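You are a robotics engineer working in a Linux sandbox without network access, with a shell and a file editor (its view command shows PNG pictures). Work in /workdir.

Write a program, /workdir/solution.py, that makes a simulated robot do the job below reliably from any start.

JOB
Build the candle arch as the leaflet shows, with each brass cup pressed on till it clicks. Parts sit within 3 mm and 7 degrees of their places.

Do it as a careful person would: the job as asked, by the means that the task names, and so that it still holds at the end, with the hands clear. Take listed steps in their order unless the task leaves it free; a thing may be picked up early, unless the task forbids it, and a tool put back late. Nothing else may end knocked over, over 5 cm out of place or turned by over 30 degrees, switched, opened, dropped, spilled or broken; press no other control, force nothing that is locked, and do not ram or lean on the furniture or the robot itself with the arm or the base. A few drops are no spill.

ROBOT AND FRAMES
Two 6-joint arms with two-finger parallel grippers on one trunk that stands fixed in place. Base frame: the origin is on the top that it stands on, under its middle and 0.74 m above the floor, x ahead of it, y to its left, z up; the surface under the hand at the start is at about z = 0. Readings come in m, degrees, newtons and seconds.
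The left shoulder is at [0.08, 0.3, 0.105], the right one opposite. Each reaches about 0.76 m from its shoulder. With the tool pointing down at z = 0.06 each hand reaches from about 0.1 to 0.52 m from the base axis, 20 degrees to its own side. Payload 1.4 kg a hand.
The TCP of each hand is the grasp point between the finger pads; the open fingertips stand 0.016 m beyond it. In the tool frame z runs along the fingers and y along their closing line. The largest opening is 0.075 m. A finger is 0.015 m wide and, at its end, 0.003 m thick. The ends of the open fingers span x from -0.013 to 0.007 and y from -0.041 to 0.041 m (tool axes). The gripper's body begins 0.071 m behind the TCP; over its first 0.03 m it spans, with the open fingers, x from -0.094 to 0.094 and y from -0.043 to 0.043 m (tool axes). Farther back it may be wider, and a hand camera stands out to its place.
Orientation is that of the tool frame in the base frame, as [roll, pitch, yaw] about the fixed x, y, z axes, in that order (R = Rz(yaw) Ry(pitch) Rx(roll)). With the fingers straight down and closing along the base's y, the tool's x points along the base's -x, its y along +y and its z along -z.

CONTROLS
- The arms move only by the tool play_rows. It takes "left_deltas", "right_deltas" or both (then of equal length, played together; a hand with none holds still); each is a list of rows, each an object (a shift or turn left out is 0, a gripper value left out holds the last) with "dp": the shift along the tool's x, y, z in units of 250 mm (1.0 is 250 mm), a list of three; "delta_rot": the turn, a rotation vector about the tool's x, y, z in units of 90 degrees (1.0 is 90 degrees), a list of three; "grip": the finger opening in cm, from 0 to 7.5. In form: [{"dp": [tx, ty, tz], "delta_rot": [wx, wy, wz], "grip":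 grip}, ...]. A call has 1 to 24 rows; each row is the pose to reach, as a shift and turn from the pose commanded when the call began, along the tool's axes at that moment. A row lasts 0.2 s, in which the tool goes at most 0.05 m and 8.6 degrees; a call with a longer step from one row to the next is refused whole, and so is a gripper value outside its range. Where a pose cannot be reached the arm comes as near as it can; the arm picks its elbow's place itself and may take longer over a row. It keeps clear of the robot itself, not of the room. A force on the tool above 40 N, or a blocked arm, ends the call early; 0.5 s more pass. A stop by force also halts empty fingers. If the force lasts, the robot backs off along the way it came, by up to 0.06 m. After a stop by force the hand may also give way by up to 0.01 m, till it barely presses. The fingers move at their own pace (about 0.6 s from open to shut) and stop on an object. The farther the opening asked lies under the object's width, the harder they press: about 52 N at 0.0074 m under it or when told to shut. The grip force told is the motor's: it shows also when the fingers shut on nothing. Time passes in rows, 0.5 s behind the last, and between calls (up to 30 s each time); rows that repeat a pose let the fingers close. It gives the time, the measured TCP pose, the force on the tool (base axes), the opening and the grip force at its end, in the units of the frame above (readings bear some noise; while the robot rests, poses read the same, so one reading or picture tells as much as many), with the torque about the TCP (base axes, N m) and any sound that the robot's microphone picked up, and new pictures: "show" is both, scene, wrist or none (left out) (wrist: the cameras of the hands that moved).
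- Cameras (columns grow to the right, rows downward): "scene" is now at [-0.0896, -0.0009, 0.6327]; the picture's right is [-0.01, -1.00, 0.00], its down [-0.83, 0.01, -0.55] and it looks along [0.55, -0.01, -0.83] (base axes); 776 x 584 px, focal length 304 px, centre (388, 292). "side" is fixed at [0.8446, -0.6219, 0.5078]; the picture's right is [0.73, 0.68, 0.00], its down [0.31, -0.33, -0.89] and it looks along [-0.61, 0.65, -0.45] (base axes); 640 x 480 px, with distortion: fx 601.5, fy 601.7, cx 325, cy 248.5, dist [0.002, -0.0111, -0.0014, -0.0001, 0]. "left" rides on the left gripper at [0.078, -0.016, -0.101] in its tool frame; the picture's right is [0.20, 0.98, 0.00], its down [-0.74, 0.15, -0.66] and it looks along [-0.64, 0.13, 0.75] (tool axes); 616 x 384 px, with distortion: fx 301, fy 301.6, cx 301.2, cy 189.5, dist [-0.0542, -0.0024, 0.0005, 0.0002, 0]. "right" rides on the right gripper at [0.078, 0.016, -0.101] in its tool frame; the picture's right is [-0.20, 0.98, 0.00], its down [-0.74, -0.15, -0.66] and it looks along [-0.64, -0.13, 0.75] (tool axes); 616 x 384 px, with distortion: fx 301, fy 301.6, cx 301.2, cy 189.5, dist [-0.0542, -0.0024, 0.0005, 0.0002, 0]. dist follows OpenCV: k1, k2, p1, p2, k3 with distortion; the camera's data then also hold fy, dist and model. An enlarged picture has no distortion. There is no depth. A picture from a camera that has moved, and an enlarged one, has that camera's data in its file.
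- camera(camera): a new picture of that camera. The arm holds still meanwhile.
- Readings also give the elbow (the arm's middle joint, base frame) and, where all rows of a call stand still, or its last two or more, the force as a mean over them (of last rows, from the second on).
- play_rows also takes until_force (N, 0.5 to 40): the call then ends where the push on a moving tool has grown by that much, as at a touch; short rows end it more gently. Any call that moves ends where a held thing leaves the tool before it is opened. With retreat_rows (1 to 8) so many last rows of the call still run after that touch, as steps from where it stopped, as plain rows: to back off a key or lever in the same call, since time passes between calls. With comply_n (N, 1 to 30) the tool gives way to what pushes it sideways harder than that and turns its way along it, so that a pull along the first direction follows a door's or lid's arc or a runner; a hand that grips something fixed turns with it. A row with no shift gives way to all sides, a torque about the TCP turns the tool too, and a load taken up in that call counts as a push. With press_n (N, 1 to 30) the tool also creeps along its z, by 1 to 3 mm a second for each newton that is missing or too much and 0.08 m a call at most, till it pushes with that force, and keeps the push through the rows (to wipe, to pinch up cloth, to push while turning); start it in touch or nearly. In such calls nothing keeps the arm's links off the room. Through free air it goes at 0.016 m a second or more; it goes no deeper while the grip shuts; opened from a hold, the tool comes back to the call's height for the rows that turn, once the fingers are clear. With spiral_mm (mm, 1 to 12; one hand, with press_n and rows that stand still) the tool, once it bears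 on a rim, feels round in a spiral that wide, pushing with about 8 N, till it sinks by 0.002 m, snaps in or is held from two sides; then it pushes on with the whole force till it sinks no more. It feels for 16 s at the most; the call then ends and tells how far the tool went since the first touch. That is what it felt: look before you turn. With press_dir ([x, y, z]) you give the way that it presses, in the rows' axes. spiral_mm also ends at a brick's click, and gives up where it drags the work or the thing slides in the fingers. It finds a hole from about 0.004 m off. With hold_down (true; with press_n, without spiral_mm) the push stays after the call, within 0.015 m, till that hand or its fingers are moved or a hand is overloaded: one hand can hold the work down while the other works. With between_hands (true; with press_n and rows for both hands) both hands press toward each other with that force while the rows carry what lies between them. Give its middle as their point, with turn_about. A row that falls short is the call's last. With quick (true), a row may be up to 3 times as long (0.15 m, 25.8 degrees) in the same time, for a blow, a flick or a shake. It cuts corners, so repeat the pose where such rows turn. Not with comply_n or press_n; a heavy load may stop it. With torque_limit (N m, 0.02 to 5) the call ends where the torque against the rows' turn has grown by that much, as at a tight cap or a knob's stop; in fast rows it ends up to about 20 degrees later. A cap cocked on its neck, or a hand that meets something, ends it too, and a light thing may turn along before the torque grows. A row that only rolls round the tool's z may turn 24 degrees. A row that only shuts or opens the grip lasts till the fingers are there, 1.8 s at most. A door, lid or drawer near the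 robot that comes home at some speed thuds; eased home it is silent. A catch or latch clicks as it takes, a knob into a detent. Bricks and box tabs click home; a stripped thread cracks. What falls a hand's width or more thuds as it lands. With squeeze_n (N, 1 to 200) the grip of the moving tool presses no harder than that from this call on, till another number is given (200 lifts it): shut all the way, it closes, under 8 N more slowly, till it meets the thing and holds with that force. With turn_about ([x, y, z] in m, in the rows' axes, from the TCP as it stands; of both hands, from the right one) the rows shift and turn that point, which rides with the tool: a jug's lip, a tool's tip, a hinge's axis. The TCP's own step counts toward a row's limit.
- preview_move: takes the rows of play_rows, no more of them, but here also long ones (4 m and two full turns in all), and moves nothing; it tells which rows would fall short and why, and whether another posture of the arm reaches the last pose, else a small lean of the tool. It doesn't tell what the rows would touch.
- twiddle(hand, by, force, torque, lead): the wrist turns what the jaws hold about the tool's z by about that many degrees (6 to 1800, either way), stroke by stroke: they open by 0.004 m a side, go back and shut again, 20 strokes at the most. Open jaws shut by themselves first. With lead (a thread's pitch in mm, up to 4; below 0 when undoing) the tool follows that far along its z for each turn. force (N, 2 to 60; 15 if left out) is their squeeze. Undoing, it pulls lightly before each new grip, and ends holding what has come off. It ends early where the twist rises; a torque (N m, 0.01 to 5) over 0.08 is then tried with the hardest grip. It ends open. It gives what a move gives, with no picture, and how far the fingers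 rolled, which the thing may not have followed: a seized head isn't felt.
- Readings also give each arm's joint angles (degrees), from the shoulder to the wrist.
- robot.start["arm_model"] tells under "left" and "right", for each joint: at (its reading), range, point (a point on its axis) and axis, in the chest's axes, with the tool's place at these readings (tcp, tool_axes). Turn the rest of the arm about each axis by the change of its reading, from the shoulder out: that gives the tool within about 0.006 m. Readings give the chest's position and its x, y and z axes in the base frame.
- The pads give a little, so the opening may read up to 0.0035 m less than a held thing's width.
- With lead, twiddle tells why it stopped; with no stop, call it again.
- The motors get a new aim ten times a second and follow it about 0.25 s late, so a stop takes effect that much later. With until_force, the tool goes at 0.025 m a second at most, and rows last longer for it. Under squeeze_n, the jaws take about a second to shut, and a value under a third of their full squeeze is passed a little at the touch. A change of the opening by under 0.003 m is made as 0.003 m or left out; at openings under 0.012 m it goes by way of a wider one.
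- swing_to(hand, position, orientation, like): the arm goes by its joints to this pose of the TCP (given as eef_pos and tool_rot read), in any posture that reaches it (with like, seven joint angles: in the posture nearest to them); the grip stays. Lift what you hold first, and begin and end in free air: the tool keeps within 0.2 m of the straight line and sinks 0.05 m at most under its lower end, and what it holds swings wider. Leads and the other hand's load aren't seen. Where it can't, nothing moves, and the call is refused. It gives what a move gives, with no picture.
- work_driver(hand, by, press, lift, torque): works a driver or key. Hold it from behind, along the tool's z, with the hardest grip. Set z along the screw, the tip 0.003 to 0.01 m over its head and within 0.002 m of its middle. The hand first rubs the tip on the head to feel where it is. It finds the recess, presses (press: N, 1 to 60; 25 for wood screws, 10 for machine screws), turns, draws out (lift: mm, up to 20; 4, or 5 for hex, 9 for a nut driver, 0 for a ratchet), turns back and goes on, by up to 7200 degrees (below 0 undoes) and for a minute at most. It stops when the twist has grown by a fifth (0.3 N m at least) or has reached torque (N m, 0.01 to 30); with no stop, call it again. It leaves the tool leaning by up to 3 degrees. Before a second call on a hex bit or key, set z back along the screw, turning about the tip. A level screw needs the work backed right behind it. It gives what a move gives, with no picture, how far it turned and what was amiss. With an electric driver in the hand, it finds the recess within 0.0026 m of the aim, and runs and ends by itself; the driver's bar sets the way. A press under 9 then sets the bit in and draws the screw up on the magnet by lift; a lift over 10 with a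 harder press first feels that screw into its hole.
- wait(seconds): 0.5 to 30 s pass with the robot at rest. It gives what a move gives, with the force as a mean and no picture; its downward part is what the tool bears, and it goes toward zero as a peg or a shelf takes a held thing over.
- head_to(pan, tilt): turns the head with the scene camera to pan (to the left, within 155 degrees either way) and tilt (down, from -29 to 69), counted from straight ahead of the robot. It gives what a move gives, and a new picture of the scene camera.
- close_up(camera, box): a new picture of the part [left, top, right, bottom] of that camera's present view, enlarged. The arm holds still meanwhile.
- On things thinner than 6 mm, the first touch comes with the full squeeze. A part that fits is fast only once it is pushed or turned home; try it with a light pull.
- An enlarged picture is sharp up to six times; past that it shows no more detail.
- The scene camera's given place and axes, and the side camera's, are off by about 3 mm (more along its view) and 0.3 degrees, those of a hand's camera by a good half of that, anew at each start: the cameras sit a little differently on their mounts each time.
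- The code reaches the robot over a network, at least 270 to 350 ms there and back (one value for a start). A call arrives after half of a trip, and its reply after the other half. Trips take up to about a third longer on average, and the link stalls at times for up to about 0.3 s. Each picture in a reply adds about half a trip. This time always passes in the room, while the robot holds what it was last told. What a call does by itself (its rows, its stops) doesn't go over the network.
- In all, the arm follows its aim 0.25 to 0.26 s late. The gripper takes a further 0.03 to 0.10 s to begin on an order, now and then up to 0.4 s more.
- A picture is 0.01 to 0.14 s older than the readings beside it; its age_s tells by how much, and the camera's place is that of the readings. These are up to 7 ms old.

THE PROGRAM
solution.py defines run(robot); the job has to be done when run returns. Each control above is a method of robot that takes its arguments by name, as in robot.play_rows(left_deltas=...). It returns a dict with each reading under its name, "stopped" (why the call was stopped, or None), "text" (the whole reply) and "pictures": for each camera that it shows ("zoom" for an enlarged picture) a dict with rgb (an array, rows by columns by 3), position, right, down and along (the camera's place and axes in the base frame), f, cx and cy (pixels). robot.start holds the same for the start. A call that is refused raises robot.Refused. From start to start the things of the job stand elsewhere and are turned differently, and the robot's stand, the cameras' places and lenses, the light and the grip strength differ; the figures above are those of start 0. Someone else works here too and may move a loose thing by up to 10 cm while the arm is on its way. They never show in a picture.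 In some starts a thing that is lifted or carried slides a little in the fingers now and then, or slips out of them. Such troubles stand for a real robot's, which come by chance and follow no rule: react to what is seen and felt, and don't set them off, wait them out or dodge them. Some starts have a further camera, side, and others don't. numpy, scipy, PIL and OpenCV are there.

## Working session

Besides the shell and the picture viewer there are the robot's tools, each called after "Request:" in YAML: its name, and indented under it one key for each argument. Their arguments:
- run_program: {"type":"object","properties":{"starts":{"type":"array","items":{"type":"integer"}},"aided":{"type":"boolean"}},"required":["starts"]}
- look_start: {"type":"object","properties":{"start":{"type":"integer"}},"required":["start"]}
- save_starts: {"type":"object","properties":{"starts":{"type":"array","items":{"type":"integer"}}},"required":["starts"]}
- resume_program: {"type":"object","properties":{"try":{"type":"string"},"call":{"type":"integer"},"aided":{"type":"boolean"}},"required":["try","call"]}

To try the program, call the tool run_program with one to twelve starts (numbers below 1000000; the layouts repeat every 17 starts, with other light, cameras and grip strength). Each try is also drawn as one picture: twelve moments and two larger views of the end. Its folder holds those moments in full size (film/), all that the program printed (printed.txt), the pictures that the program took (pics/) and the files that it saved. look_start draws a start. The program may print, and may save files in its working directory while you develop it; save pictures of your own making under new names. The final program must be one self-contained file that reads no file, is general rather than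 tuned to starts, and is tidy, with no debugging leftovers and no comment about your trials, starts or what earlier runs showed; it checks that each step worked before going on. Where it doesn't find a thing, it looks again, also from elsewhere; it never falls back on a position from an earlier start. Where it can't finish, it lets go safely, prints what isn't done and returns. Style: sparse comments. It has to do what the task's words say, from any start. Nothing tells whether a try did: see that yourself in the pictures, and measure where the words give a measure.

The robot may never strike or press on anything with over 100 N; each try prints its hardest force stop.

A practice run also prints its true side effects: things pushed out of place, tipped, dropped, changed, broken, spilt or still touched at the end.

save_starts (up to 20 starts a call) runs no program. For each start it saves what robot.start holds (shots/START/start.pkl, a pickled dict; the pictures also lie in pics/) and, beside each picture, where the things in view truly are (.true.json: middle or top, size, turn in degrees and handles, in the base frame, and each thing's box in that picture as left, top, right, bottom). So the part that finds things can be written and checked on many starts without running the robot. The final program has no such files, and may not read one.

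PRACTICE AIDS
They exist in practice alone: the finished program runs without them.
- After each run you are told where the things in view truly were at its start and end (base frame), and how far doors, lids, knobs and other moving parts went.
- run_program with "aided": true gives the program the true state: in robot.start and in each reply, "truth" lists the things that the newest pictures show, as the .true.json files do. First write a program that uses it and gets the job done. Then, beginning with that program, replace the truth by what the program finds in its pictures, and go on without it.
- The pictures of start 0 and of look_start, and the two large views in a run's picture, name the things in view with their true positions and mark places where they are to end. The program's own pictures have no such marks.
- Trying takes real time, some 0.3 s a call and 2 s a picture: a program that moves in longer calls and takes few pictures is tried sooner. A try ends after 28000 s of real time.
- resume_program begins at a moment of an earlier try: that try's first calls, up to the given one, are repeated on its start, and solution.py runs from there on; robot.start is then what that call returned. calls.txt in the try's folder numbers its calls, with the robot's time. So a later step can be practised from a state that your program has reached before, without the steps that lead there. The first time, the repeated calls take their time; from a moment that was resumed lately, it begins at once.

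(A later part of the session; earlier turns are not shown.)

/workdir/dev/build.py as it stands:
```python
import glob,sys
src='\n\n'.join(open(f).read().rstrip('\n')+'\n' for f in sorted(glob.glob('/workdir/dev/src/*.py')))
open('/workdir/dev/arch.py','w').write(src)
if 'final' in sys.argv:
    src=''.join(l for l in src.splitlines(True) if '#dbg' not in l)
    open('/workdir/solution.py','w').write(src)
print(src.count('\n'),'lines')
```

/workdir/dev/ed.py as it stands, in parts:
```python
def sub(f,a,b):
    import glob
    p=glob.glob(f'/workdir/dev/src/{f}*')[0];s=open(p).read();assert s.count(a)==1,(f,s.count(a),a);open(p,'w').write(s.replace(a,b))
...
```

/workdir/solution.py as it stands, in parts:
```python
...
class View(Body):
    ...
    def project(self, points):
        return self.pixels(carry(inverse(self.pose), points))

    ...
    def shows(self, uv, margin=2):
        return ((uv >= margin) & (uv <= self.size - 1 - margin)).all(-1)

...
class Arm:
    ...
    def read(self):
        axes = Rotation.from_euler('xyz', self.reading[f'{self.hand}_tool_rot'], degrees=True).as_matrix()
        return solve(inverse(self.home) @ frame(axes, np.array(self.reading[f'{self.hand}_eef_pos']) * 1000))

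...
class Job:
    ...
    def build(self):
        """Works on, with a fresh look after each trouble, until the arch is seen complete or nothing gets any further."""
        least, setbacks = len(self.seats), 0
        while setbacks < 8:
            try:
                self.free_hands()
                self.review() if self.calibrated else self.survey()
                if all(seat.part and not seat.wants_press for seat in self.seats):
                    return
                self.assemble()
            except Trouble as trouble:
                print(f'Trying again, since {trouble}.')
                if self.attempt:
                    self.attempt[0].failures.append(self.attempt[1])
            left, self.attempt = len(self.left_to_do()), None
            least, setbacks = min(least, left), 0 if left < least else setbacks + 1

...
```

```bash
cd /workdir/dev; cat src/60_world.py src/70_plan.py
```

```text
# ---------------------------------------------------------------- finding things

def ring(length, width, z):
    points = block(0, 0, length, width, z)
    return points[(abs(points[:, 0]) > length / 2 - 1) | (abs(points[:, 1]) > width / 2 - 1)]


def on_leaflet(points):
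    return carry(LEAFLET_LEAN @ shift(z=151) @ turn(Y, -90 * DEG), points)


TRAY_LOOKS = [('slate', 1, block(0, 0, 225, 195, 8)), ('wood', .7, ring(265, 235, 4))]
LOOKS = {FOOT: [('green', 1, block(0, 0, 290, 75, 28)), ('wood', 1, ring(345, 130, 12))],
         WOOD_TRAY: TRAY_LOOKS, CANDLE_TRAY: TRAY_LOOKS,
         LEAFLET: [('white', 1, on_leaflet(block(0, 0, 290, 413, 0))), ('white', 1, on_leaflet(ring(296, 419, 0))),
                   ('white', -1, on_leaflet(ring(320, 443, 0)))],
         BASKET: [('white', 1, ring(258, 160, 72)), ('yellow', 1, block(0, 0, 130, 70, 75)), ('white', -.5, ring(290, 192, 72)),
                  ('wood', -1, ring(258, 160, 72)), ('wood', .5, ring(290, 192, 72)), ('wood', -.5, ring(240, 145, 8))]}
REVERSED = {shape: shift(z=shape.height + (9 if shape in COLUMNS else -3)) @ turn(X, np.pi) for shape in (*COLUMNS, CANDLE)}
NOWHERE = shift(-5000)
SPOTS = np.column_stack(grid(np.arange(-40, 660, 7.), np.arange(-760, 761, 7.), (10, 22, 40, 60)))
GOLD = 'brass', 'wall', 'bore', 'yellow'
ALIKE = {'brass': GOLD, 'yellow': GOLD, 'red': ('red',), 'white': ('white', 'beech') + GOLD}


def locate(view, template, apart):
    """The best place on the table for a template of (colour, weight, points), away from the given things."""
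    back = inverse(view.pose)

    def score(where):
        pose = shift(where[:, 0], where[:, 1]) @ turn(Z, where[:, 2])
        to_camera, total = back @ pose, 0
        for colour, weight, points in template:
            uv = view.pixels(carry(to_camera, points))
            total = total + weight * np.where(view.shows(uv), view.looks(colour, uv), .5).mean(1)
        for thing in apart:
            inside = abs(carry(inverse(thing.pose) @ pose, template[0][2])[..., :2]) < thing.shape.solids[0][1][:2]
            total = total - 3 * inside.all(-1).mean(1)
        return total
    seeds = np.column_stack(grid(np.arange(140, 660, 20), np.arange(-840, 841, 20), np.arange(-90, 90, 12) * DEG))
    (x, y, yaw), value = climb(score, seeds, (9, 9, 5 * DEG))
    return shift(x, y) @ turn(Z, yaw), value


def evidence(view, colour, known):
    """Per pixel: 1 in part-sized patches of the colour that no known thing explains, -2 for another colour in plain sight."""
    def widened(mask, size, how=cv2.MORPH_DILATE):
        return cv2.morphologyEx(mask.astype(np.uint8), how, np.ones((int(size * view.f / view.pose[2, 3] / 2) * 2 + 1,) * 2)) > 0
    drawing = Drawing(view, known)
    explained = drawing.mask(lambda thing, shown: shown in ALIKE[colour] + ('robot', 'other'))
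    unsure = drawing.mask(lambda thing, shown: not thing.shape.flat) | (view.maps['white'] > .4)
    image = 3 * ramp(view.maps[colour].astype(np.float32), .1, .7) - 2
    unsure |= widened(image > 0, 18, cv2.MORPH_CLOSE) & (colour == 'red')
    image[unsure] = np.maximum(image[unsure], 0)
    image[widened(explained, 3)] = 0
    patches = (image > 0) & ~widened(widened(image > 0, 60, cv2.MORPH_OPEN), 60)
    image[(image > 0) & ~widened(patches, 4, cv2.MORPH_OPEN)] = 0
    u, v = np.meshgrid(*map(np.arange, view.size), sparse=True)
    x, y = (u - view.centre[0]) / view.f, (v - view.centre[1]) / view.f
    steep = -(x * view.pose[2, 0] + y * view.pose[2, 1] + view.pose[2, 2]) / np.sqrt(1 + x * x + y * y)
    return np.pad(image * ramp(steep, .35, .55), 1)


def weigh(images, points):
    """The evidence of all views for each point."""
    total = 0
    for view, image in images.items():
        u, v = np.moveaxis(np.clip(view.project(points) + 1.5, 0, view.size + 1).astype(int), -1, 0)
        total = total + image[v, u]
    return total


def coverage(images, shape, poses):
    """The evidence within the outline of a shape at each pose, in proportion to the outline's area."""
    spread, points, total = np.cov(shape.skin.T), carry(poses, shape.skin), 0
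    for view, image in images.items():
        ray = unit(np.einsum('nij,ni->nj', poses[:, :3, :3], point(view.pose) - point(poses)))
        area = np.sqrt(np.linalg.det(spread) * (ray @ np.linalg.inv(spread) * ray).sum(1))
        total = total + area * weigh({view: image}, points).mean(1)
    return total


class World:
    """What is known of the things on the table."""

    def __init__(self, arms):
        self.robot = [Thing(POLE, shift(40) @ turn(Y, -11.7 * DEG))] + [Thing(PLINTH, arm.home) for arm in arms]
        self.fixtures = {shape: Thing(shape, NOWHERE) for shape in LOOKS}
        self.parts = [Thing(shape, shift(x, y, TRAY_TOP), parent=self.fixtures[tray], sunk=tray.height - TRAY_TOP)
                      for tray in STOCK for shape, (x, y) in STOCK[tray]]

    @property
    def things(self):
        return list(self.fixtures.values()) + self.parts

    def obstacles(self, without=None):
        return [thing for thing in self.things + self.robot if thing is not without]

    def forget(self, part):
        self.parts = [other for other in self.parts if other is not part]

    def missing(self):
        return [shape for shape, count in KIT.items() if sum(part.shape is shape for part in self.parts) < count]

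    def surplus(self, part):
        return not part.parent and sum(other.shape is part.shape for other in self.parts) > KIT[part.shape]

    def wanted(self, colour):
        """The shapes to look for in a colour. Columns are alike, so any length is tried while one is missing."""
        if colour == 'red':
            return COLUMNS if sum(part.shape in COLUMNS for part in self.parts) < len(HOLES) else ()
        return [shape for shape in self.missing() if shape.colour == colour]

    def lost(self):
        return [thing for thing in self.fixtures.values() if thing.shape.flat and thing.base is NOWHERE]

    def floor(self, points):
        """The height of the table, tray or foot under each point."""
        height = np.zeros(points.shape[:-1])
        for thing in self.fixtures.values():
            if thing.shape.flat:
                middle, half, _ = thing.shape.solids[0]
                over = (abs(carry(inverse(thing.pose), points)[..., :2]) < half[:2]).all(-1)
                height[over] = middle[2] + half[2]
        return height

    def resting(self, shape, where):
        """Poses of a part with its middle at (x, y) and turned by (heading, tilt, spin), let down on what is below."""
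        x, y, yaw, tilt, spin = where.T
        pose = shift(x, y) @ turn(Z, yaw) @ turn(X, tilt) @ turn(Z, spin) @ shift(z=-shape.height / 2)
        points = carry(pose, shape.points[::1 + len(shape.points) // 130])
        return raised(pose, (self.floor(points) - points[..., 2]).max(-1))

    def sink(self, part):
        """Notes how deep a part stands in a hole."""
        rims = [carry(thing.pose, points).mean(0) - point(part.pose) for thing in self.things
                for colour, points in thing.shape.pieces if colour in ('hole', 'bore')]
        part.sunk = max([0] + [rim[2] for rim in rims if norm(rim[:2]) < 4 and rim[2] < 20 and lean(part.pose) < .2])

    def find_fixtures(self, scene, tiles):
        """Finds the foot, trays, leaflet and basket. What stands in them goes with them."""
        found = []
        for shape, thing in self.fixtures.items():
            if shape.flat:
                places = [locate(scene, LOOKS[shape], found)[0]]
                if shape is WOOD_TRAY:
                    places.append(locate(scene, LOOKS[shape], found + [Thing(shape, places[0])])[0])
                poses = [thing.pose] + [place @ turn(Z, angle) for place in places for angle in (0, np.pi)]
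                tried = [self.try_fixture(thing, pose, tiles) for pose in poses]
                print('fixture', shape.name, np.round([t[1] for t in tried], 2))  #dbg
                pose, score = max(tried, key=lambda entry: entry[1])
            else:
                pose, score = locate(scene, LOOKS[shape], found)
                print('fixture', shape.name, round(score, 2))  #dbg
                pose = pose @ LEAFLET_LEAN if shape is LEAFLET else pose
            thing.put(pose if score > .7 else NOWHERE, wobble(4, 0, 0, 1))
            found.append(thing)

    def try_fixture(self, thing, pose, views):
        thing.put(pose, wobble(6, 0, 0, 2))
        stock = [part for part in self.parts if part.parent is thing]
        fit = Fit(views, [thing] + stock, [thing.error], self.things).refine(6, 3, 1.5)
        marks = fit.share(thing, colour='hole') + fit.share(thing, colour='beech') + sum(map(fit.share, stock)) / 4
        return thing.pose, marks + fit.share(thing)

    def find_parts(self, views, seats):
        """Adds the missing parts that the views show, loose or in the open seats. Gives the places that want a closer look."""
        doubtful, spots = [], np.vstack([SPOTS] + [point(seat.pose, z=seat.depth + 8) for seat in seats])
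        for colour in ALIKE:
            promise, refusals = np.where(np.arange(len(spots)) < len(SPOTS), 1, 2), 0
            while refusals < 6 and (shapes := self.wanted(colour)):
                images = {view: evidence(view, colour, self.things) for view in views}
                weights = weigh(images, spots) * promise
                if weights.max() < .7:
                    break
                best = spots[weights.argmax()]
                blob = spots[(weights > .4 * weights.max()) & (norm(spots - best) < 50)]
                images = {view: images[view] for view in closest(views, best)}
                guesses = [guess for shape in shapes for guess in self.guesses(images, shape, blob)]
                guesses += [(max(guess[0] for guess in guesses), seat.shape, raised(seat.pose, height), True) for seat in seats
                            for height in (0, 6) if seat.shape in shapes and norm((point(seat.pose) - best)[:2]) < 40]
                share, part = self.best_guess(images, guesses)
                covered = weigh(images, carry(part.pose, part.shape.skin[part.shape.skin[:, 2] > part.sunk])).mean() / len(images)
                print('   filled', round(covered, 2), len(images), best)  #dbg
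                if share > .45 and covered > .15:
                    self.parts.append(part)
                else:
                    promise, refusals = promise * (norm((spots - best)[:, :2]) > 40), refusals + 1
                if covered > -.5 and (share < .55 or lean(part.pose) > .15):
                    doubtful.append(part.middle)
        return doubtful

    def guesses(self, images, shape, blob):
        """Poses in which a shape best fills a blob of colour: one for each way to rest, and some leaning."""
        for low, high in [(rest, rest) for rest in shape.rests] + [(.2, .8), (.6, 1.9)]:
            def poses(where):
                x, y, yaw, tilt, spin, lift = where.T
                where = np.c_[x, y, yaw, np.clip(tilt, low, high), np.round(spin / np.pi * 2) * np.pi / 2]
                return raised(self.resting(shape, where), np.clip(lift, -6, 8) * (high > low))
            seeds = RANDOM.uniform((-15, -15, 0, low, 0, -4), (15, 15, 2 * np.pi, high, 1, 5), (700, 6))
            seeds[:, :2] += blob[RANDOM.choice(len(blob), 700), :2]
            where, value = climb(lambda where: coverage(images, shape, poses(where)), seeds, (5, 5, .4, .25, .2, 3), 7, 150, .7)
            yield value, shape, poses(where[None])[0], low == high

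    def best_guess(self, images, guesses):
        """Fits the better guesses to the edges, both ways round, and jogs them while none fits well."""
        tried, best = [], max(guess[0] for guess in guesses)

        def attempt(shape, pose, stable):
            part = Thing(shape, pose, wobble(3, .7, 1, 6) if stable else wobble(4, 3, 10, 10))
            self.sink(part)
            fit = Fit(list(images), [part], [part.error], self.things).refine(5, 3, 2, 1.2, 1)
            share = fit.share() * .75 + fit.share(colour='beech' if shape.colour == 'red' else None) * .25
            points = carry(part.pose, shape.points)
            buried = max(0, (self.floor(points) - points[:, 2]).max() - part.sunk - 1.5)
            tried.append(((fit.hits() - .3).sum() * (1 if stable else .85) / (1 + (buried / 3) ** 2), share, part))
            tried.sort(key=lambda entry: -entry[0])
            print('    fit', shape.name, part.middle.round(1), round(lean(part.pose) / DEG), round(heading(part.pose, Z) / DEG), round(fit.share(), 2), round(share, 2), round(buried, 1))  #dbg

        def both_ways(shape, pose, stable):
            attempt(shape, pose, stable)
            if lean(pose) > .3 and shape in REVERSED:
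                attempt(shape, pose @ REVERSED[shape], stable)
        for value, *guess in sorted(guesses, key=lambda guess: -guess[0]):
            if not tried or value > best * (.7 if tried[0][1] > .65 else .25):
                both_ways(*guess)
        for _ in range(20):
            if not .25 < tried[0][1] < .58:
                break
            part = tried[RANDOM.integers(min(4, len(tried)))][2]
            middle = shift(z=part.shape.height / 2)
            jog = RANDOM.normal(size=6) * np.repeat([2, 8 / part.shape.size], 3)
            attempt(part.shape, nudged(part.pose @ middle, jog) @ inverse(middle), False)
        if lean(tried[0][2].pose) > .3:
            both_ways(tried[0][2].shape, tried[0][2].pose, False)
        print('   BEST', tried[0][2].shape.name, tried[0][2].middle.round(1), round(lean(tried[0][2].pose) / DEG), [(round(t[1], 2), round(t[0], 1), round(lean(t[2].pose) / DEG)) for t in tried[:4]], len(tried))  #dbg
        return tried[0][1:]


def closest(views, at, count=6):
    """The views that show a place largest and from well above."""
    showing = [view for view in views if view.shows(view.project([at]), 10)[0]]
    return sorted(showing, key=lambda view: norm(point(view.pose) - at) ** 2 / (view.pose[2, 3] - at[2]) / view.f)[:count]


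def calibrate(arm, views, marks, others):
    """Finds how the arm's readings are off, from its views of known things."""
    seen = []
    for view in views:
        posture = view.parent
        posture.zero = Unknown(*np.array([1, 1, 1, 3, 2, 4]) * DEG)
        fit = Fit([view], marks, [posture.zero], others).search(14, 7, 3)
        if fit.refine(5, 3, 2, 1.2).share() > .45:
            spread = fit.doubt(view) + np.diag([1, 1, 1, 2e-5, 2e-5, 2e-5])
            seen.append((view, view.pose, np.linalg.inv(np.linalg.cholesky(spread))))
        posture.zero = arm.zero
    fit, misses = Fit([], [], [arm.zero, arm.stand.error, arm.mount]), np.zeros(len(seen))
    for _ in range(8 if seen else 0):
        weights = [white / (1 + miss / 4) for (_, _, white), miss in zip(seen, misses)]
        slope = np.vstack([weight @ fit.basis(view) for (view, _, _), weight in zip(seen, weights)])
        miss = np.hstack([weight @ offset(view.pose, pose) for (view, pose, _), weight in zip(seen, weights)])
        fit.step(np.linalg.solve(slope.T @ slope + np.eye(len(fit.free)), slope.T @ miss - fit.value()))
        misses = [norm(white @ offset(view.pose, pose)) for view, pose, white in seen]
    print('calibrate', arm.hand, len(views), np.round(misses, 1), (arm.zero.value / DEG).round(1), arm.stand.error.value[:3].round(1))  #dbg
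    return [view for (view, _, _), miss in zip(seen, misses) if miss < 7]
# ---------------------------------------------------------------- planning

LIFT, SPARE, RELAY = 42, 12, 12


class Grasps:
    """The ways to hold a shape: poses of the tool in the part's frame, each for any of the shape's spins."""

    def __init__(self, world, arms, shape):
        choice, tilt, depth = grid(range(len(shape.grips)), np.arange(-172.5, 181, 7.5) * DEG, (10, 13))
        height, width, spin = np.array(shape.grips, float)[choice].T
        pinch = shift(z=height) @ turn(Z, spin * DEG)
        tool = pinch @ turn(Y, -tilt) @ DOWN @ shift(1, 0, -depth)
        part = [Thing(shape, np.eye(4))]
        balls = carry_balls(tool, arms[0].hand_balls(width + SPARE))
        fits = (clearance(balls, part) > 1.5) & (clearance(balls[:, 2 * len(FINGER_BALLS):], part) > 8)
        self.world, self.arms, self.shape = world, arms, shape
        self.pinch, self.tool, self.width = pinch[fits], tool[fits], width[fits]
        self.cost = (.7 * choice + 5 * (spin > 0) + .5 * (depth > 10) + (np.sin(tilt) / .6) ** 2)[fits]
        self.back = np.maximum(35, shape.height - height + 24)[fits]

    def only(self, tool, width, back):
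        self.tool, self.width, self.back, self.cost = tool[None], np.array([width]), np.array([back]), np.zeros(1)

    def table(self, pose, part=None, care=1):
        """For each arm and grasp of a part at this pose: the cost, and the tool's pose at the best spin.

        `care` weighs a short, steady reach and a clear view for the head camera.
        """
        tools = pose @ self.shape.spins @ self.tool[:, None]
        costs = np.array([self.costs(arm, tools, self.world.obstacles(part), care) for arm in self.arms])
        return costs.min(2) + self.cost / 2, tools[np.arange(len(tools)), costs.argmin(2)]

    def costs(self, arm, tools, things, care):
        costs = np.full(tools.shape[:2], np.inf)
        g, s = np.nonzero(tools[..., 2, 2] < -.3)
        keep = arm.margin(arm.angles(tools[g, s])) > 1.5
        g, s = g[keep], s[keep]
        tool, back = tools[g, s], self.back[g]
        q = arm.angles(np.array([tool, tool @ shift(z=-back / 2), tool @ shift(z=-back), raised(tool, LIFT / 2), raised(tool, LIFT)]))
        margin = arm.margin(q).min(0)
        keep = margin > 1
        if keep.any():
            g, s, q, margin, tool = g[keep], s[keep], q[:, keep], margin[keep], tool[keep]
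            room = np.minimum(arm.room(q[:3], arm.hand_balls(self.width[g] + SPARE / 2), things).min(0),
                              arm.room(q[3:], arm.hand_balls(self.width[g]), things).min(0))
            cost = 6 / margin + .6 * (q[0, :, 4] ** 2 + q[0, :, 5] ** 2 / 2) + (tool[:, 2, 1] / .3) ** 2
            cost += (np.maximum(0, abs(q[..., 2]).max(0) / DEG - 42) / 9) ** 2 + (np.maximum(0, 11 - room) / 2) ** 2
            cost += care * (2.5 * arm.screens(q[0]) + (outreach(q[0]) / 430) ** 4)
            for failed in arm.failures:
                cost += 5 * np.exp(-(offset(tool, failed) ** 2 / np.repeat([20, 20 * DEG], 3) ** 2).sum(1))
            costs[g, s] = np.where(room > -2, cost, np.inf)
        return costs


class Planner:
    """Finds how to bring a part to a pose, if need be by putting it down and gripping anew. With no pose, any free spot will do."""

    def __init__(self, grasps, goal):
        self.grasps, self.world = grasps, grasps.world
        self.seat = None if goal is None else grasps.table(goal, care=5 if grasps.shape is CUP else 1)
        self.stops, self.rests = [], list(grasps.shape.rests)
        if goal is None:
            self.widen()

    def free_spots(self):
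        spots = np.column_stack(grid(np.arange(150, 480, 20.), np.arange(-440, 441, 20.), [20], [0]))
        room = clearance(spots[:, None], self.world.obstacles(), 75) - abs(spots[:, 1]) / 25
        chosen = []
        for k in np.argsort(-room):
            if room[k] > 25 and len(chosen) < 10 and all(norm(spots[k] - spot) > 70 for spot in chosen):
                chosen.append(spots[k])
        return chosen

    def widen(self):
        """Adds the places where the part could be put down in one more way."""
        shape, tilt = self.grasps.shape, self.rests.pop(0)
        yaws = np.arange(8 if tilt else 4 if len(shape.spins) == 2 else 1) * 45 * DEG
        for x, y, _, _ in self.free_spots():
            self.stops += map(self.grasps.table, self.world.resting(shape, np.array([(x, y, yaw, tilt, 0) for yaw in yaws])))

    def onward(self):
        """For each arm and grasp: what is left to pay, and the stop to go to next, or -1 for the goal."""
        stops = np.reshape([costs for costs, _ in self.stops], (-1, 2, len(self.grasps.cost)))
        if self.seat is None:
            return stops.min(0), stops.argmin(0)
        left = direct = self.seat[0]
        for _ in range(3):
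            options = np.concatenate([[direct], stops + (stops + left).min((1, 2), keepdims=True) + RELAY])
            left = options.min(0)
        return left, options.argmin(0) - 1

    def best(self, first):
        """Given the cost of starting with each (part, arm, grasp): the best of them, and where it takes the part."""
        while True:
            left, stop = self.onward()
            total = first + left
            if not self.rests or total.min() < (4 if self.stops else 1.5) * RELAY:
                break
            self.widen()
        if not np.isfinite(total.min()):
            raise Trouble(f'there is no way to bring a {self.grasps.shape.name} to its place')
        part, a, g = np.unravel_index(total.argmin(), total.shape)
        print('plan', self.grasps.shape.name, self.grasps.arms[a].hand, g, 'cost', total.min().round(1), 'relay' if stop[a, g] >= 0 else 'direct')  #dbg
        _, tools = self.stops[stop[a, g]] if stop[a, g] >= 0 else self.seat
        return part, a, g, stop[a, g] < 0, tools[a, g] @ inverse(self.grasps.tool[g])


def hoisted(q, angle):
    """The arm drawn up about its shoulder."""
    q = q - (0, angle, 0, 0, 0, 0)
    q[3] = max(q[3], min(q[3] + angle, 80 * DEG))
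    return q


def overhead(q):
    return np.array([q[0], -10 * DEG, 0, 75 * DEG, 0, 0])


def legs(*corners):
    return np.vstack([np.linspace(a, b, count) for a, b, count in zip(corners, corners[1:], (10, 36, 10))])


def travel(arm, goal, things, anyway=False):
    """Takes the arm to the joint angles over all things, slowly where it is near them. Tells whether there was a free way."""
    arm.rebase()
    balls = arm.hand_balls(arm.gap)
    if arm.load:
        balls = np.vstack([balls, carry_balls(arm.in_hand, arm.load.shape.balls)])
    ups, downs = ([hoisted(q, angle * DEG) for angle in (0, 6, 13, 22, 35)] + [overhead(q)] for q in (arm.goal, goal))
    paths = np.array([legs(arm.goal, up, down, goal) for up in ups for down in downs])
    room, tools = arm.room(paths, balls, things), arm.frames(paths)[-1]
    at, low = tools[..., :3, 3], carry(tools, balls[:, :3])[..., 2].min(-1)
    away = [at - at[:, :1], at - at[:, -1:]]
    wanted = np.minimum(30, np.minimum(room[:, :1] + norm(away[0]) / 5, room[:, -1:] + norm(away[1]) / 5))
    height = np.minimum(125, np.minimum(low[:, :1] + norm(away[0][..., :2]), low[:, -1:] + norm(away[1][..., :2])))
    cost = (wanted - room).max(1) + (height - low).max(1) / 8 + abs(np.diff(paths, axis=1)).sum((1, 2))
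    cost += 100 * (arm.margin(paths).min(1) < min(0, arm.margin(arm.goal), arm.margin(goal)) - .1)
    k = cost.argmin()
    if room[k].min() < 8: print('    travel', arm.hand, k, room[k, [0, -1]].round(), room[k].min().round(), cost[k].round(1))  #dbg
    if room[k].min() < min(3, room[k, 0], room[k, -1]) - 3 and not anyway:
        return False
    arm.play(arm.paced(paths[k], np.clip(1.1 * room[k, 1:], 12, 40)))
    return True
```

```bash
cd /workdir/dev; export OMP_NUM_THREADS=1 OPENBLAS_NUM_THREADS=1; cp -r src src24; cat ed.py; python3 - <<'EOF'
from ed import sub
sub('60',"""    showing = [view for view in views if view.shows(view.project([at]), 10)[0]]
""","""    showing = [view for view in views if view.shows(view.project([at]), 10)[0]] or views
""")
sub('80',"""            except Trouble as trouble:
                print(f'Trying again, since {trouble}.')""","""            except (Trouble, ValueError, self.robot.Refused) as trouble:
                print(f'Trying again: {trouble}.')""")
EOF
python3 build.py final; cd ..; wc -l solution.py; grep -n "dbg\|open(\|import " solution.py; python3 -m pyflakes solution.py 2>/dev/null; python3 -c "import ast;ast.parse(open('solution.py').read())"; cp solution.py dev/final_v2.py; cat dev/ends.py
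```

```text
def sub(f,a,b):
    import glob
    p=glob.glob(f'/workdir/dev/src/{f}*')[0];s=open(p).read();assert s.count(a)==1,(f,s.count(a),a);open(p,'w').write(s.replace(a,b))
def between(f,a,b,new):
    import glob
    p=glob.glob(f'/workdir/dev/src/{f}*')[0];s=open(p).read();assert s.count(a)==1,(f,s.count(a),a);i=s.index(a);j=s.index(b,i+1) if b else len(s);open(p,'w').write(s[:i]+new+s[j:])
1714 lines
1714 solution.py
2:from contextlib import suppress
4:import cv2
5:import numpy as np
6:from scipy.spatial.transform import Rotation
# montage of the last hand view + last head view of the arch for runs
import sys,glob,cv2,numpy as np,json
out=[]
for r in sys.argv[1:]:
    zs=sorted(glob.glob(r+'/pics/*_zoom.png'),key=lambda p:int(p.split('/')[-1].split('_')[0]))
    best=None
    for p in zs[-3:]:
        im=cv2.imread(p);b,g,rr=im.astype(int).transpose(2,0,1)
        m=((g>rr+8)&(g>b+2)&(g<120)).astype(np.uint8);m=cv2.morphologyEx(m,cv2.MORPH_OPEN,np.ones((5,5)))
        if best is None or m.sum()>best[0]: best=(m.sum(),im,m)
    _,im,m=best;v,u=np.nonzero(m);cu,cv_=int((np.percentile(u,2)+np.percentile(u,98))/2),int(np.median(v))-45
    im=cv2.copyMakeBorder(im,250,250,250,250,cv2.BORDER_CONSTANT);c=im[cv_+50:cv_+450,cu+30:cu+470].copy()
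    cv2.putText(c,r.split('/')[-1],(4,18),0,.55,(255,255,255),2);out.append(c)
while len(out)%4: out.append(0*out[0])
cv2.imwrite('dev/m.png',np.vstack([np.hstack(out[k:k+4]) for k in range(0,len(out),4)]))
```

Request:
run_program:
  starts: [248,249,250,251,252,254]

```text
start 248: the program ran to its end; ended at 1015 s after 586 calls; force stops 0; side effects: none; picture: runs/037_start248/film.png
truly, at the start (base frame, m): candle arch foot middle [0.291, -0.01, 0.014], turned -125.0 degrees; short column middle [0.273, 0.422, 0.027], turned 79.0 degrees; medium column middle [0.405, 0.129, 0.011], turned 65.0 degrees; tall column middle [0.34, 0.295, 0.06], turned -90.0 degrees; medium column middle [0.369, 0.404, 0.047], turned 62.0 degrees; short column middle [0.418, 0.207, 0.035], turned -32.0 degrees; wooden heart middle [0.272, 0.375, 0.034], turned -90.0 degrees; wooden star middle [0.272, 0.295, 0.039], turned -90.0 degrees; wooden heart middle [0.272, 0.215, 0.034], turned -90.0 degrees; arch candle middle [0.41, -0.239, 0.052], turned -90.0 degrees; arch candle middle [0.41, -0.287, 0.052], turned -90.0 degrees; arch candle middle [0.41, -0.335, 0.052], turned -90.0 degrees; arch candle middle [0.41, -0.383, 0.052], turned -90.0 degrees; arch candle middle [0.41, -0.431, 0.052], turned -90.0 degrees; brass candle cup middle [0.227, -0.213, 0.017], turned 138.0 degrees; brass candle cup middle [0.217, -0.335, 0.014], turned 38.0 degrees
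truly, at the end (base frame, m): candle arch foot middle [0.291, -0.011, 0.014], turned -125.0 degrees; short column middle [0.374, 0.078, 0.039], turned 21.0 degrees; medium column middle [0.271, -0.069, 0.051], turned 20.0 degrees; tall column middle [0.306, -0.02, 0.064], turned -115.0 degrees; medium column middle [0.34, 0.029, 0.051], turned 19.0 degrees; short column middle [0.237, -0.118, 0.039], turned -60.0 degrees; wooden heart middle [0.321, 0.078, 0.04], turned -125.0 degrees; wooden star middle [0.27, 0.005, 0.045], turned -125.0 degrees; wooden heart middle [0.218, -0.069, 0.04], turned -125.0 degrees; arch candle middle [0.271, -0.069, 0.138], turned -65.0 degrees; arch candle middle [0.34, 0.029, 0.138], turned -55.0 degrees; arch candle middle [0.237, -0.118, 0.113], turned -45.0 degrees; arch candle middle [0.374, 0.078, 0.113], turned -26.0 degrees; arch candle middle [0.305, -0.02, 0.163], turned 15.0 degrees; brass candle cup middle [0.34, 0.029, 0.097], turned 101.0 degrees; brass candle cup middle [0.237, -0.118, 0.072], turned -39.0 degrees
The candle arch is built.

start 249: the program ran to its end; ended at 1007 s after 556 calls; force stops 0; side effects: none; picture: runs/037_start249/film.png
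truly, at the start (base frame, m): candle arch foot middle [0.298, 0.219, 0.014], turned 134.0 degrees; short column middle [0.369, 0.605, 0.035], turned 71.0 degrees; medium column middle [0.384, 0.469, 0.047], turned -3.0 degrees; tall column middle [0.341, 0.541, 0.06], turned -96.0 degrees; medium column middle [0.391, 0.427, 0.047], turned 41.0 degrees; short column middle [0.401, 0.65, 0.035], turned 83.0 degrees; wooden heart middle [0.282, 0.628, 0.034], turned -96.0 degrees; wooden star middle [0.274, 0.548, 0.039], turned -96.0 degrees; wooden heart middle [0.265, 0.469, 0.034], turned -96.0 degrees; arch candle middle [0.4, 0.031, 0.052], turned -86.0 degrees; arch candle middle [0.403, -0.017, 0.052], turned -86.0 degrees; arch candle middle [0.407, -0.065, 0.052], turned -86.0 degrees; arch candle middle [0.411, -0.113, 0.052], turned -86.0 degrees; arch candle middle [0.415, -0.16, 0.052], turned -86.0 degrees; brass candle cup middle [0.259, 0.006, 0.022], turned -86.0 degrees; brass candle cup middle [0.091, -0.076, 0.014], turned 120.0 degrees
truly, at the end (base frame, m): candle arch foot middle [0.298, 0.219, 0.014], turned 134.0 degrees; short column middle [0.37, 0.121, 0.039], turned -37.0 degrees; medium column middle [0.328, 0.164, 0.051], turned -84.0 degrees; tall column middle [0.287, 0.208, 0.064], turned -165.0 degrees; medium column middle [0.244, 0.25, 0.051], turned 21.0 degrees; short column middle [0.203, 0.294, 0.039], turned -125.0 degrees; wooden heart middle [0.255, 0.303, 0.04], turned 134.0 degrees; wooden star middle [0.318, 0.238, 0.045], turned 134.0 degrees; wooden heart middle [0.381, 0.174, 0.04], turned 134.0 degrees; arch candle middle [0.37, 0.121, 0.113], turned -86.0 degrees; arch candle middle [0.203, 0.295, 0.113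], turned -55.0 degrees; arch candle middle [0.328, 0.164, 0.138], turned -47.0 degrees; arch candle middle [0.244, 0.25, 0.138], turned -37.0 degrees; arch candle middle [0.287, 0.208, 0.163], turned -59.0 degrees; brass candle cup middle [0.37, 0.121, 0.072], turned -90.0 degrees; brass candle cup middle [0.287, 0.208, 0.122], turned 83.0 degrees
Trying again: the cup is not where it was.
The candle arch is built.

start 250: the program ran to its end; ended at 931 s after 554 calls; force stops 0; side effects: none; picture: runs/037_start250/film.png
truly, at the start (base frame, m): candle arch foot middle [0.329, 0.109, 0.014], turned 122.0 degrees; short column middle [0.453, 0.544, 0.027], turned 67.0 degrees; medium column middle [0.394, 0.519, 0.047], turned 25.0 degrees; tall column middle [0.34, 0.445, 0.06], turned -90.0 degrees; medium column middle [0.332, 0.385, 0.047], turned 89.0 degrees; short column middle [0.338, 0.331, 0.035], turned 22.0 degrees; wooden heart middle [0.272, 0.525, 0.034], turned -90.0 degrees; wooden star middle [0.272, 0.445, 0.039], turned -90.0 degrees; wooden heart middle [0.272, 0.365, 0.034], turned -90.0 degrees; arch candle middle [0.41, -0.089, 0.052], turned -90.0 degrees; arch candle middle [0.41, -0.137, 0.052], turned -90.0 degrees; arch candle middle [0.41, -0.185, 0.052], turned -90.0 degrees; arch candle middle [0.41, -0.233, 0.052], turned -90.0 degrees; arch candle middle [0.41, -0.281, 0.052], turned -90.0 degrees; brass candle cup middle [0.353, -0.095, 0.022], turned 43.0 degrees; brass candle cup middle [0.243, -0.21, 0.022], turned -179.0 degrees
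truly, at the end (base frame, m): candle arch foot middle [0.329, 0.109, 0.014], turned 122.0 degrees; short column middle [0.25, 0.201, 0.039], turned 17.0 degrees; medium column middle [0.283, 0.151, 0.051], turned -17.0 degrees; tall column middle [0.315, 0.101, 0.064], turned -138.0 degrees; medium column middle [0.347, 0.05, 0.051], turned 65.0 degrees; short column middle [0.379, -0.001, 0.039], turned -14.0 degrees; wooden heart middle [0.4, 0.048, 0.04], turned 122.0 degrees; wooden star middle [0.352, 0.124, 0.045], turned 122.0 degrees; wooden heart middle [0.304, 0.2, 0.04], turned 122.0 degrees; arch candle middle [0.251, 0.201, 0.113], turned -135.0 degrees; arch candle middle [0.347, 0.05, 0.138], turned -97.0 degrees; arch candle middle [0.315, 0.101, 0.163], turned -59.0 degrees; arch candle middle [0.282, 0.151, 0.138], turned -20.0 degrees; arch candle middle [0.379, -0.001, 0.113], turned -65.0 degrees; brass candle cup middle [0.379, -0.001, 0.072], turned 50.0 degrees; brass candle cup middle [0.347, 0.05, 0.097], turned -135.0 degrees
The candle arch is built.

start 251: the program ran to its end; ended at 1046 s after 623 calls; force stops 0; side effects: none; picture: runs/037_start251/film.png
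truly, at the start (base frame, m): candle arch foot middle [0.348, -0.025, 0.014], turned -103.0 degrees; short column middle [0.39, 0.302, 0.035], turned -128.0 degrees; medium column middle [0.49, 0.444, 0.011], turned -14.0 degrees; tall column middle [0.332, 0.3, 0.06], turned -92.0 degrees; medium column middle [0.32, 0.46, 0.011], turned 177.0 degrees; short column middle [0.296, 0.164, 0.027], turned 6.0 degrees; wooden heart middle [0.267, 0.382, 0.034], turned -92.0 degrees; wooden star middle [0.264, 0.302, 0.039], turned -92.0 degrees; wooden heart middle [0.26, 0.223, 0.034], turned -92.0 degrees; arch candle middle [0.405, -0.231, 0.052], turned -87.0 degrees; arch candle middle [0.408, -0.279, 0.052], turned -87.0 degrees; arch candle middle [0.41, -0.327, 0.052], turned -87.0 degrees; arch candle middle [0.412, -0.375, 0.052], turned -87.0 degrees; arch candle middle [0.415, -0.423, 0.052], turned -87.0 degrees; brass candle cup middle [0.236, -0.23, 0.022], turned 68.0 degrees; brass candle cup middle [0.156, -0.318, 0.014], turned -33.0 degrees
truly, at the end (base frame, m): candle arch foot middle [0.35, -0.03, 0.014], turned -102.0 degrees; short column middle [0.341, -0.15, 0.039], turned -148.0 degrees; medium column middle [0.354, -0.092, 0.051], turned -158.0 degrees; tall column middle [0.367, -0.033, 0.064], turned -132.0 degrees; medium column middle [0.38, 0.025, 0.051], turned -6.0 degrees; short column middle [0.393, 0.084, 0.039], turned -23.0 degrees; wooden heart middle [0.343, 0.064, 0.04], turned -102.0 degrees; wooden star middle [0.324, -0.024, 0.045], turned 77.0 degrees; wooden heart middle [0.304, -0.112, 0.04], turned -103.0 degrees; arch candle middle [0.342, -0.15, 0.113], turned -82.0 degrees; arch candle middle [0.355, -0.092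, 0.138], turned -62.0 degrees; arch candle middle [0.368, -0.033, 0.163], turned -56.0 degrees; arch candle middle [0.381, 0.025, 0.138], turned -33.0 degrees; arch candle middle [0.393, 0.084, 0.113], turned -32.0 degrees; brass candle cup middle [0.393, 0.084, 0.072], turned 93.0 degrees; brass candle cup middle [0.354, -0.092, 0.097], turned -74.0 degrees
The candle arch is built.

start 252: the program ran to its end; ended at 1136 s after 632 calls; force stops 0; side effects: none; picture: runs/037_start252/film.png
truly, at the start (base frame, m): candle arch foot middle [0.3, 0.129, 0.014], turned -9.0 degrees; short column middle [0.368, 0.299, 0.035], turned 155.0 degrees; medium column middle [0.484, 0.438, 0.011], turned 89.0 degrees; tall column middle [0.34, 0.345, 0.06], turned -90.0 degrees; medium column middle [0.309, 0.422, 0.047], turned 11.0 degrees; short column middle [0.374, 0.232, 0.035], turned -72.0 degrees; wooden heart middle [0.272, 0.425, 0.034], turned -90.0 degrees; wooden star middle [0.272, 0.345, 0.039], turned -90.0 degrees; wooden heart middle [0.272, 0.265, 0.034], turned -90.0 degrees; arch candle middle [0.41, -0.189, 0.052], turned -90.0 degrees; arch candle middle [0.41, -0.237, 0.052], turned -90.0 degrees; arch candle middle [0.41, -0.285, 0.052], turned -90.0 degrees; arch candle middle [0.41, -0.333, 0.052], turned -90.0 degrees; arch candle middle [0.41, -0.381, 0.052], turned -90.0 degrees; brass candle cup middle [0.242, -0.181, 0.022], turned 86.0 degrees; brass candle cup middle [0.236, -0.28, 0.022], turned -66.0 degrees
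truly, at the end (base frame, m): candle arch foot middle [0.301, 0.131, 0.014], turned -8.0 degrees; short column middle [0.185, 0.165, 0.039], turned 158.0 degrees; medium column middle [0.362, 0.139, 0.051], turned 104.0 degrees; tall column middle [0.303, 0.148, 0.064], turned -109.0 degrees; medium column middle [0.244, 0.157, 0.051], turned -10.0 degrees; short column middle [0.422, 0.13, 0.039], turned -85.0 degrees; wooden heart middle [0.386, 0.091, 0.04], turned 171.0 degrees; wooden star middle [0.297, 0.104, 0.045], turned 171.0 degrees; wooden heart middle [0.208, 0.117, 0.04], turned 172.0 degrees; arch candle middle [0.184, 0.165, 0.113], turned -58.0 degrees; arch candle middle [0.422, 0.13, 0.113], turned -59.0 degrees; arch candle middle [0.362, 0.139, 0.138], turned -39.0 degrees; arch candle middle [0.244, 0.156, 0.138], turned 3.0 degrees; arch candle middle [0.303, 0.147, 0.163], turned -8.0 degrees; brass candle cup middle [0.185, 0.165, 0.072], turned 91.0 degrees; brass candle cup middle [0.244, 0.157, 0.097], turned -37.0 degrees
The candle arch is built.

start 254: the program ran to its end; ended at 1008 s after 586 calls; force stops 0; side effects: none; picture: runs/037_start254/film.png
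truly, at the start (base frame, m): candle arch foot middle [0.337, 0.11, 0.014], turned -90.0 degrees; short column middle [0.274, 0.304, 0.011], turned 132.0 degrees; medium column middle [0.392, 0.518, 0.047], turned -76.0 degrees; tall column middle [0.34, 0.445, 0.06], turned -90.0 degrees; medium column middle [0.391, 0.316, 0.039], turned 40.0 degrees; short column middle [0.379, 0.455, 0.035], turned 102.0 degrees; wooden heart middle [0.272, 0.525, 0.034], turned -90.0 degrees; wooden star middle [0.272, 0.445, 0.039], turned -90.0 degrees; wooden heart middle [0.272, 0.365, 0.034], turned -90.0 degrees; arch candle middle [0.41, -0.089, 0.052], turned -90.0 degrees; arch candle middle [0.41, -0.137, 0.052], turned -90.0 degrees; arch candle middle [0.41, -0.185, 0.052], turned -90.0 degrees; arch candle middle [0.41, -0.233, 0.052], turned -90.0 degrees; arch candle middle [0.41, -0.281, 0.052], turned -90.0 degrees; brass candle cup middle [0.222, -0.074, 0.017], turned -57.0 degrees; brass candle cup middle [0.164, -0.247, 0.014], turned 91.0 degrees
truly, at the end (base frame, m): candle arch foot middle [0.337, 0.11, 0.014], turned -90.0 degrees; short column middle [0.356, -0.01, 0.039], turned 70.0 degrees; medium column middle [0.355, 0.05, 0.051], turned -114.0 degrees; tall column middle [0.354, 0.11, 0.064], turned 121.0 degrees; medium column middle [0.354, 0.17, 0.051], turned 35.0 degrees; short column middle [0.353, 0.23, 0.039], turned 69.0 degrees; wooden heart middle [0.311, 0.02, 0.04], turned 90.0 degrees; wooden star middle [0.31, 0.11, 0.045], turned 90.0 degrees; wooden heart middle [0.309, 0.2, 0.04], turned -89.0 degrees; arch candle middle [0.354, 0.23, 0.113], turned -51.0 degrees; arch candle middle [0.354, 0.17, 0.138], turned -51.0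 degrees; arch candle middle [0.355, 0.05, 0.138], turned -60.0 degrees; arch candle middle [0.356, -0.01, 0.113], turned 1.0 degrees; arch candle middle [0.354, 0.11, 0.163], turned 11.0 degrees; brass candle cup middle [0.353, 0.23, 0.072], turned 35.0 degrees; brass candle cup middle [0.355, 0.05, 0.097], turned 146.0 degrees
Trying again: the tall column left the fingers.
The candle arch is built.
```

```bash
cd /workdir; export OMP_NUM_THREADS=1; python3 dev/ends.py runs/037_*; cmp solution.py dev/final_v2.py && echo same
```

```text
same
```

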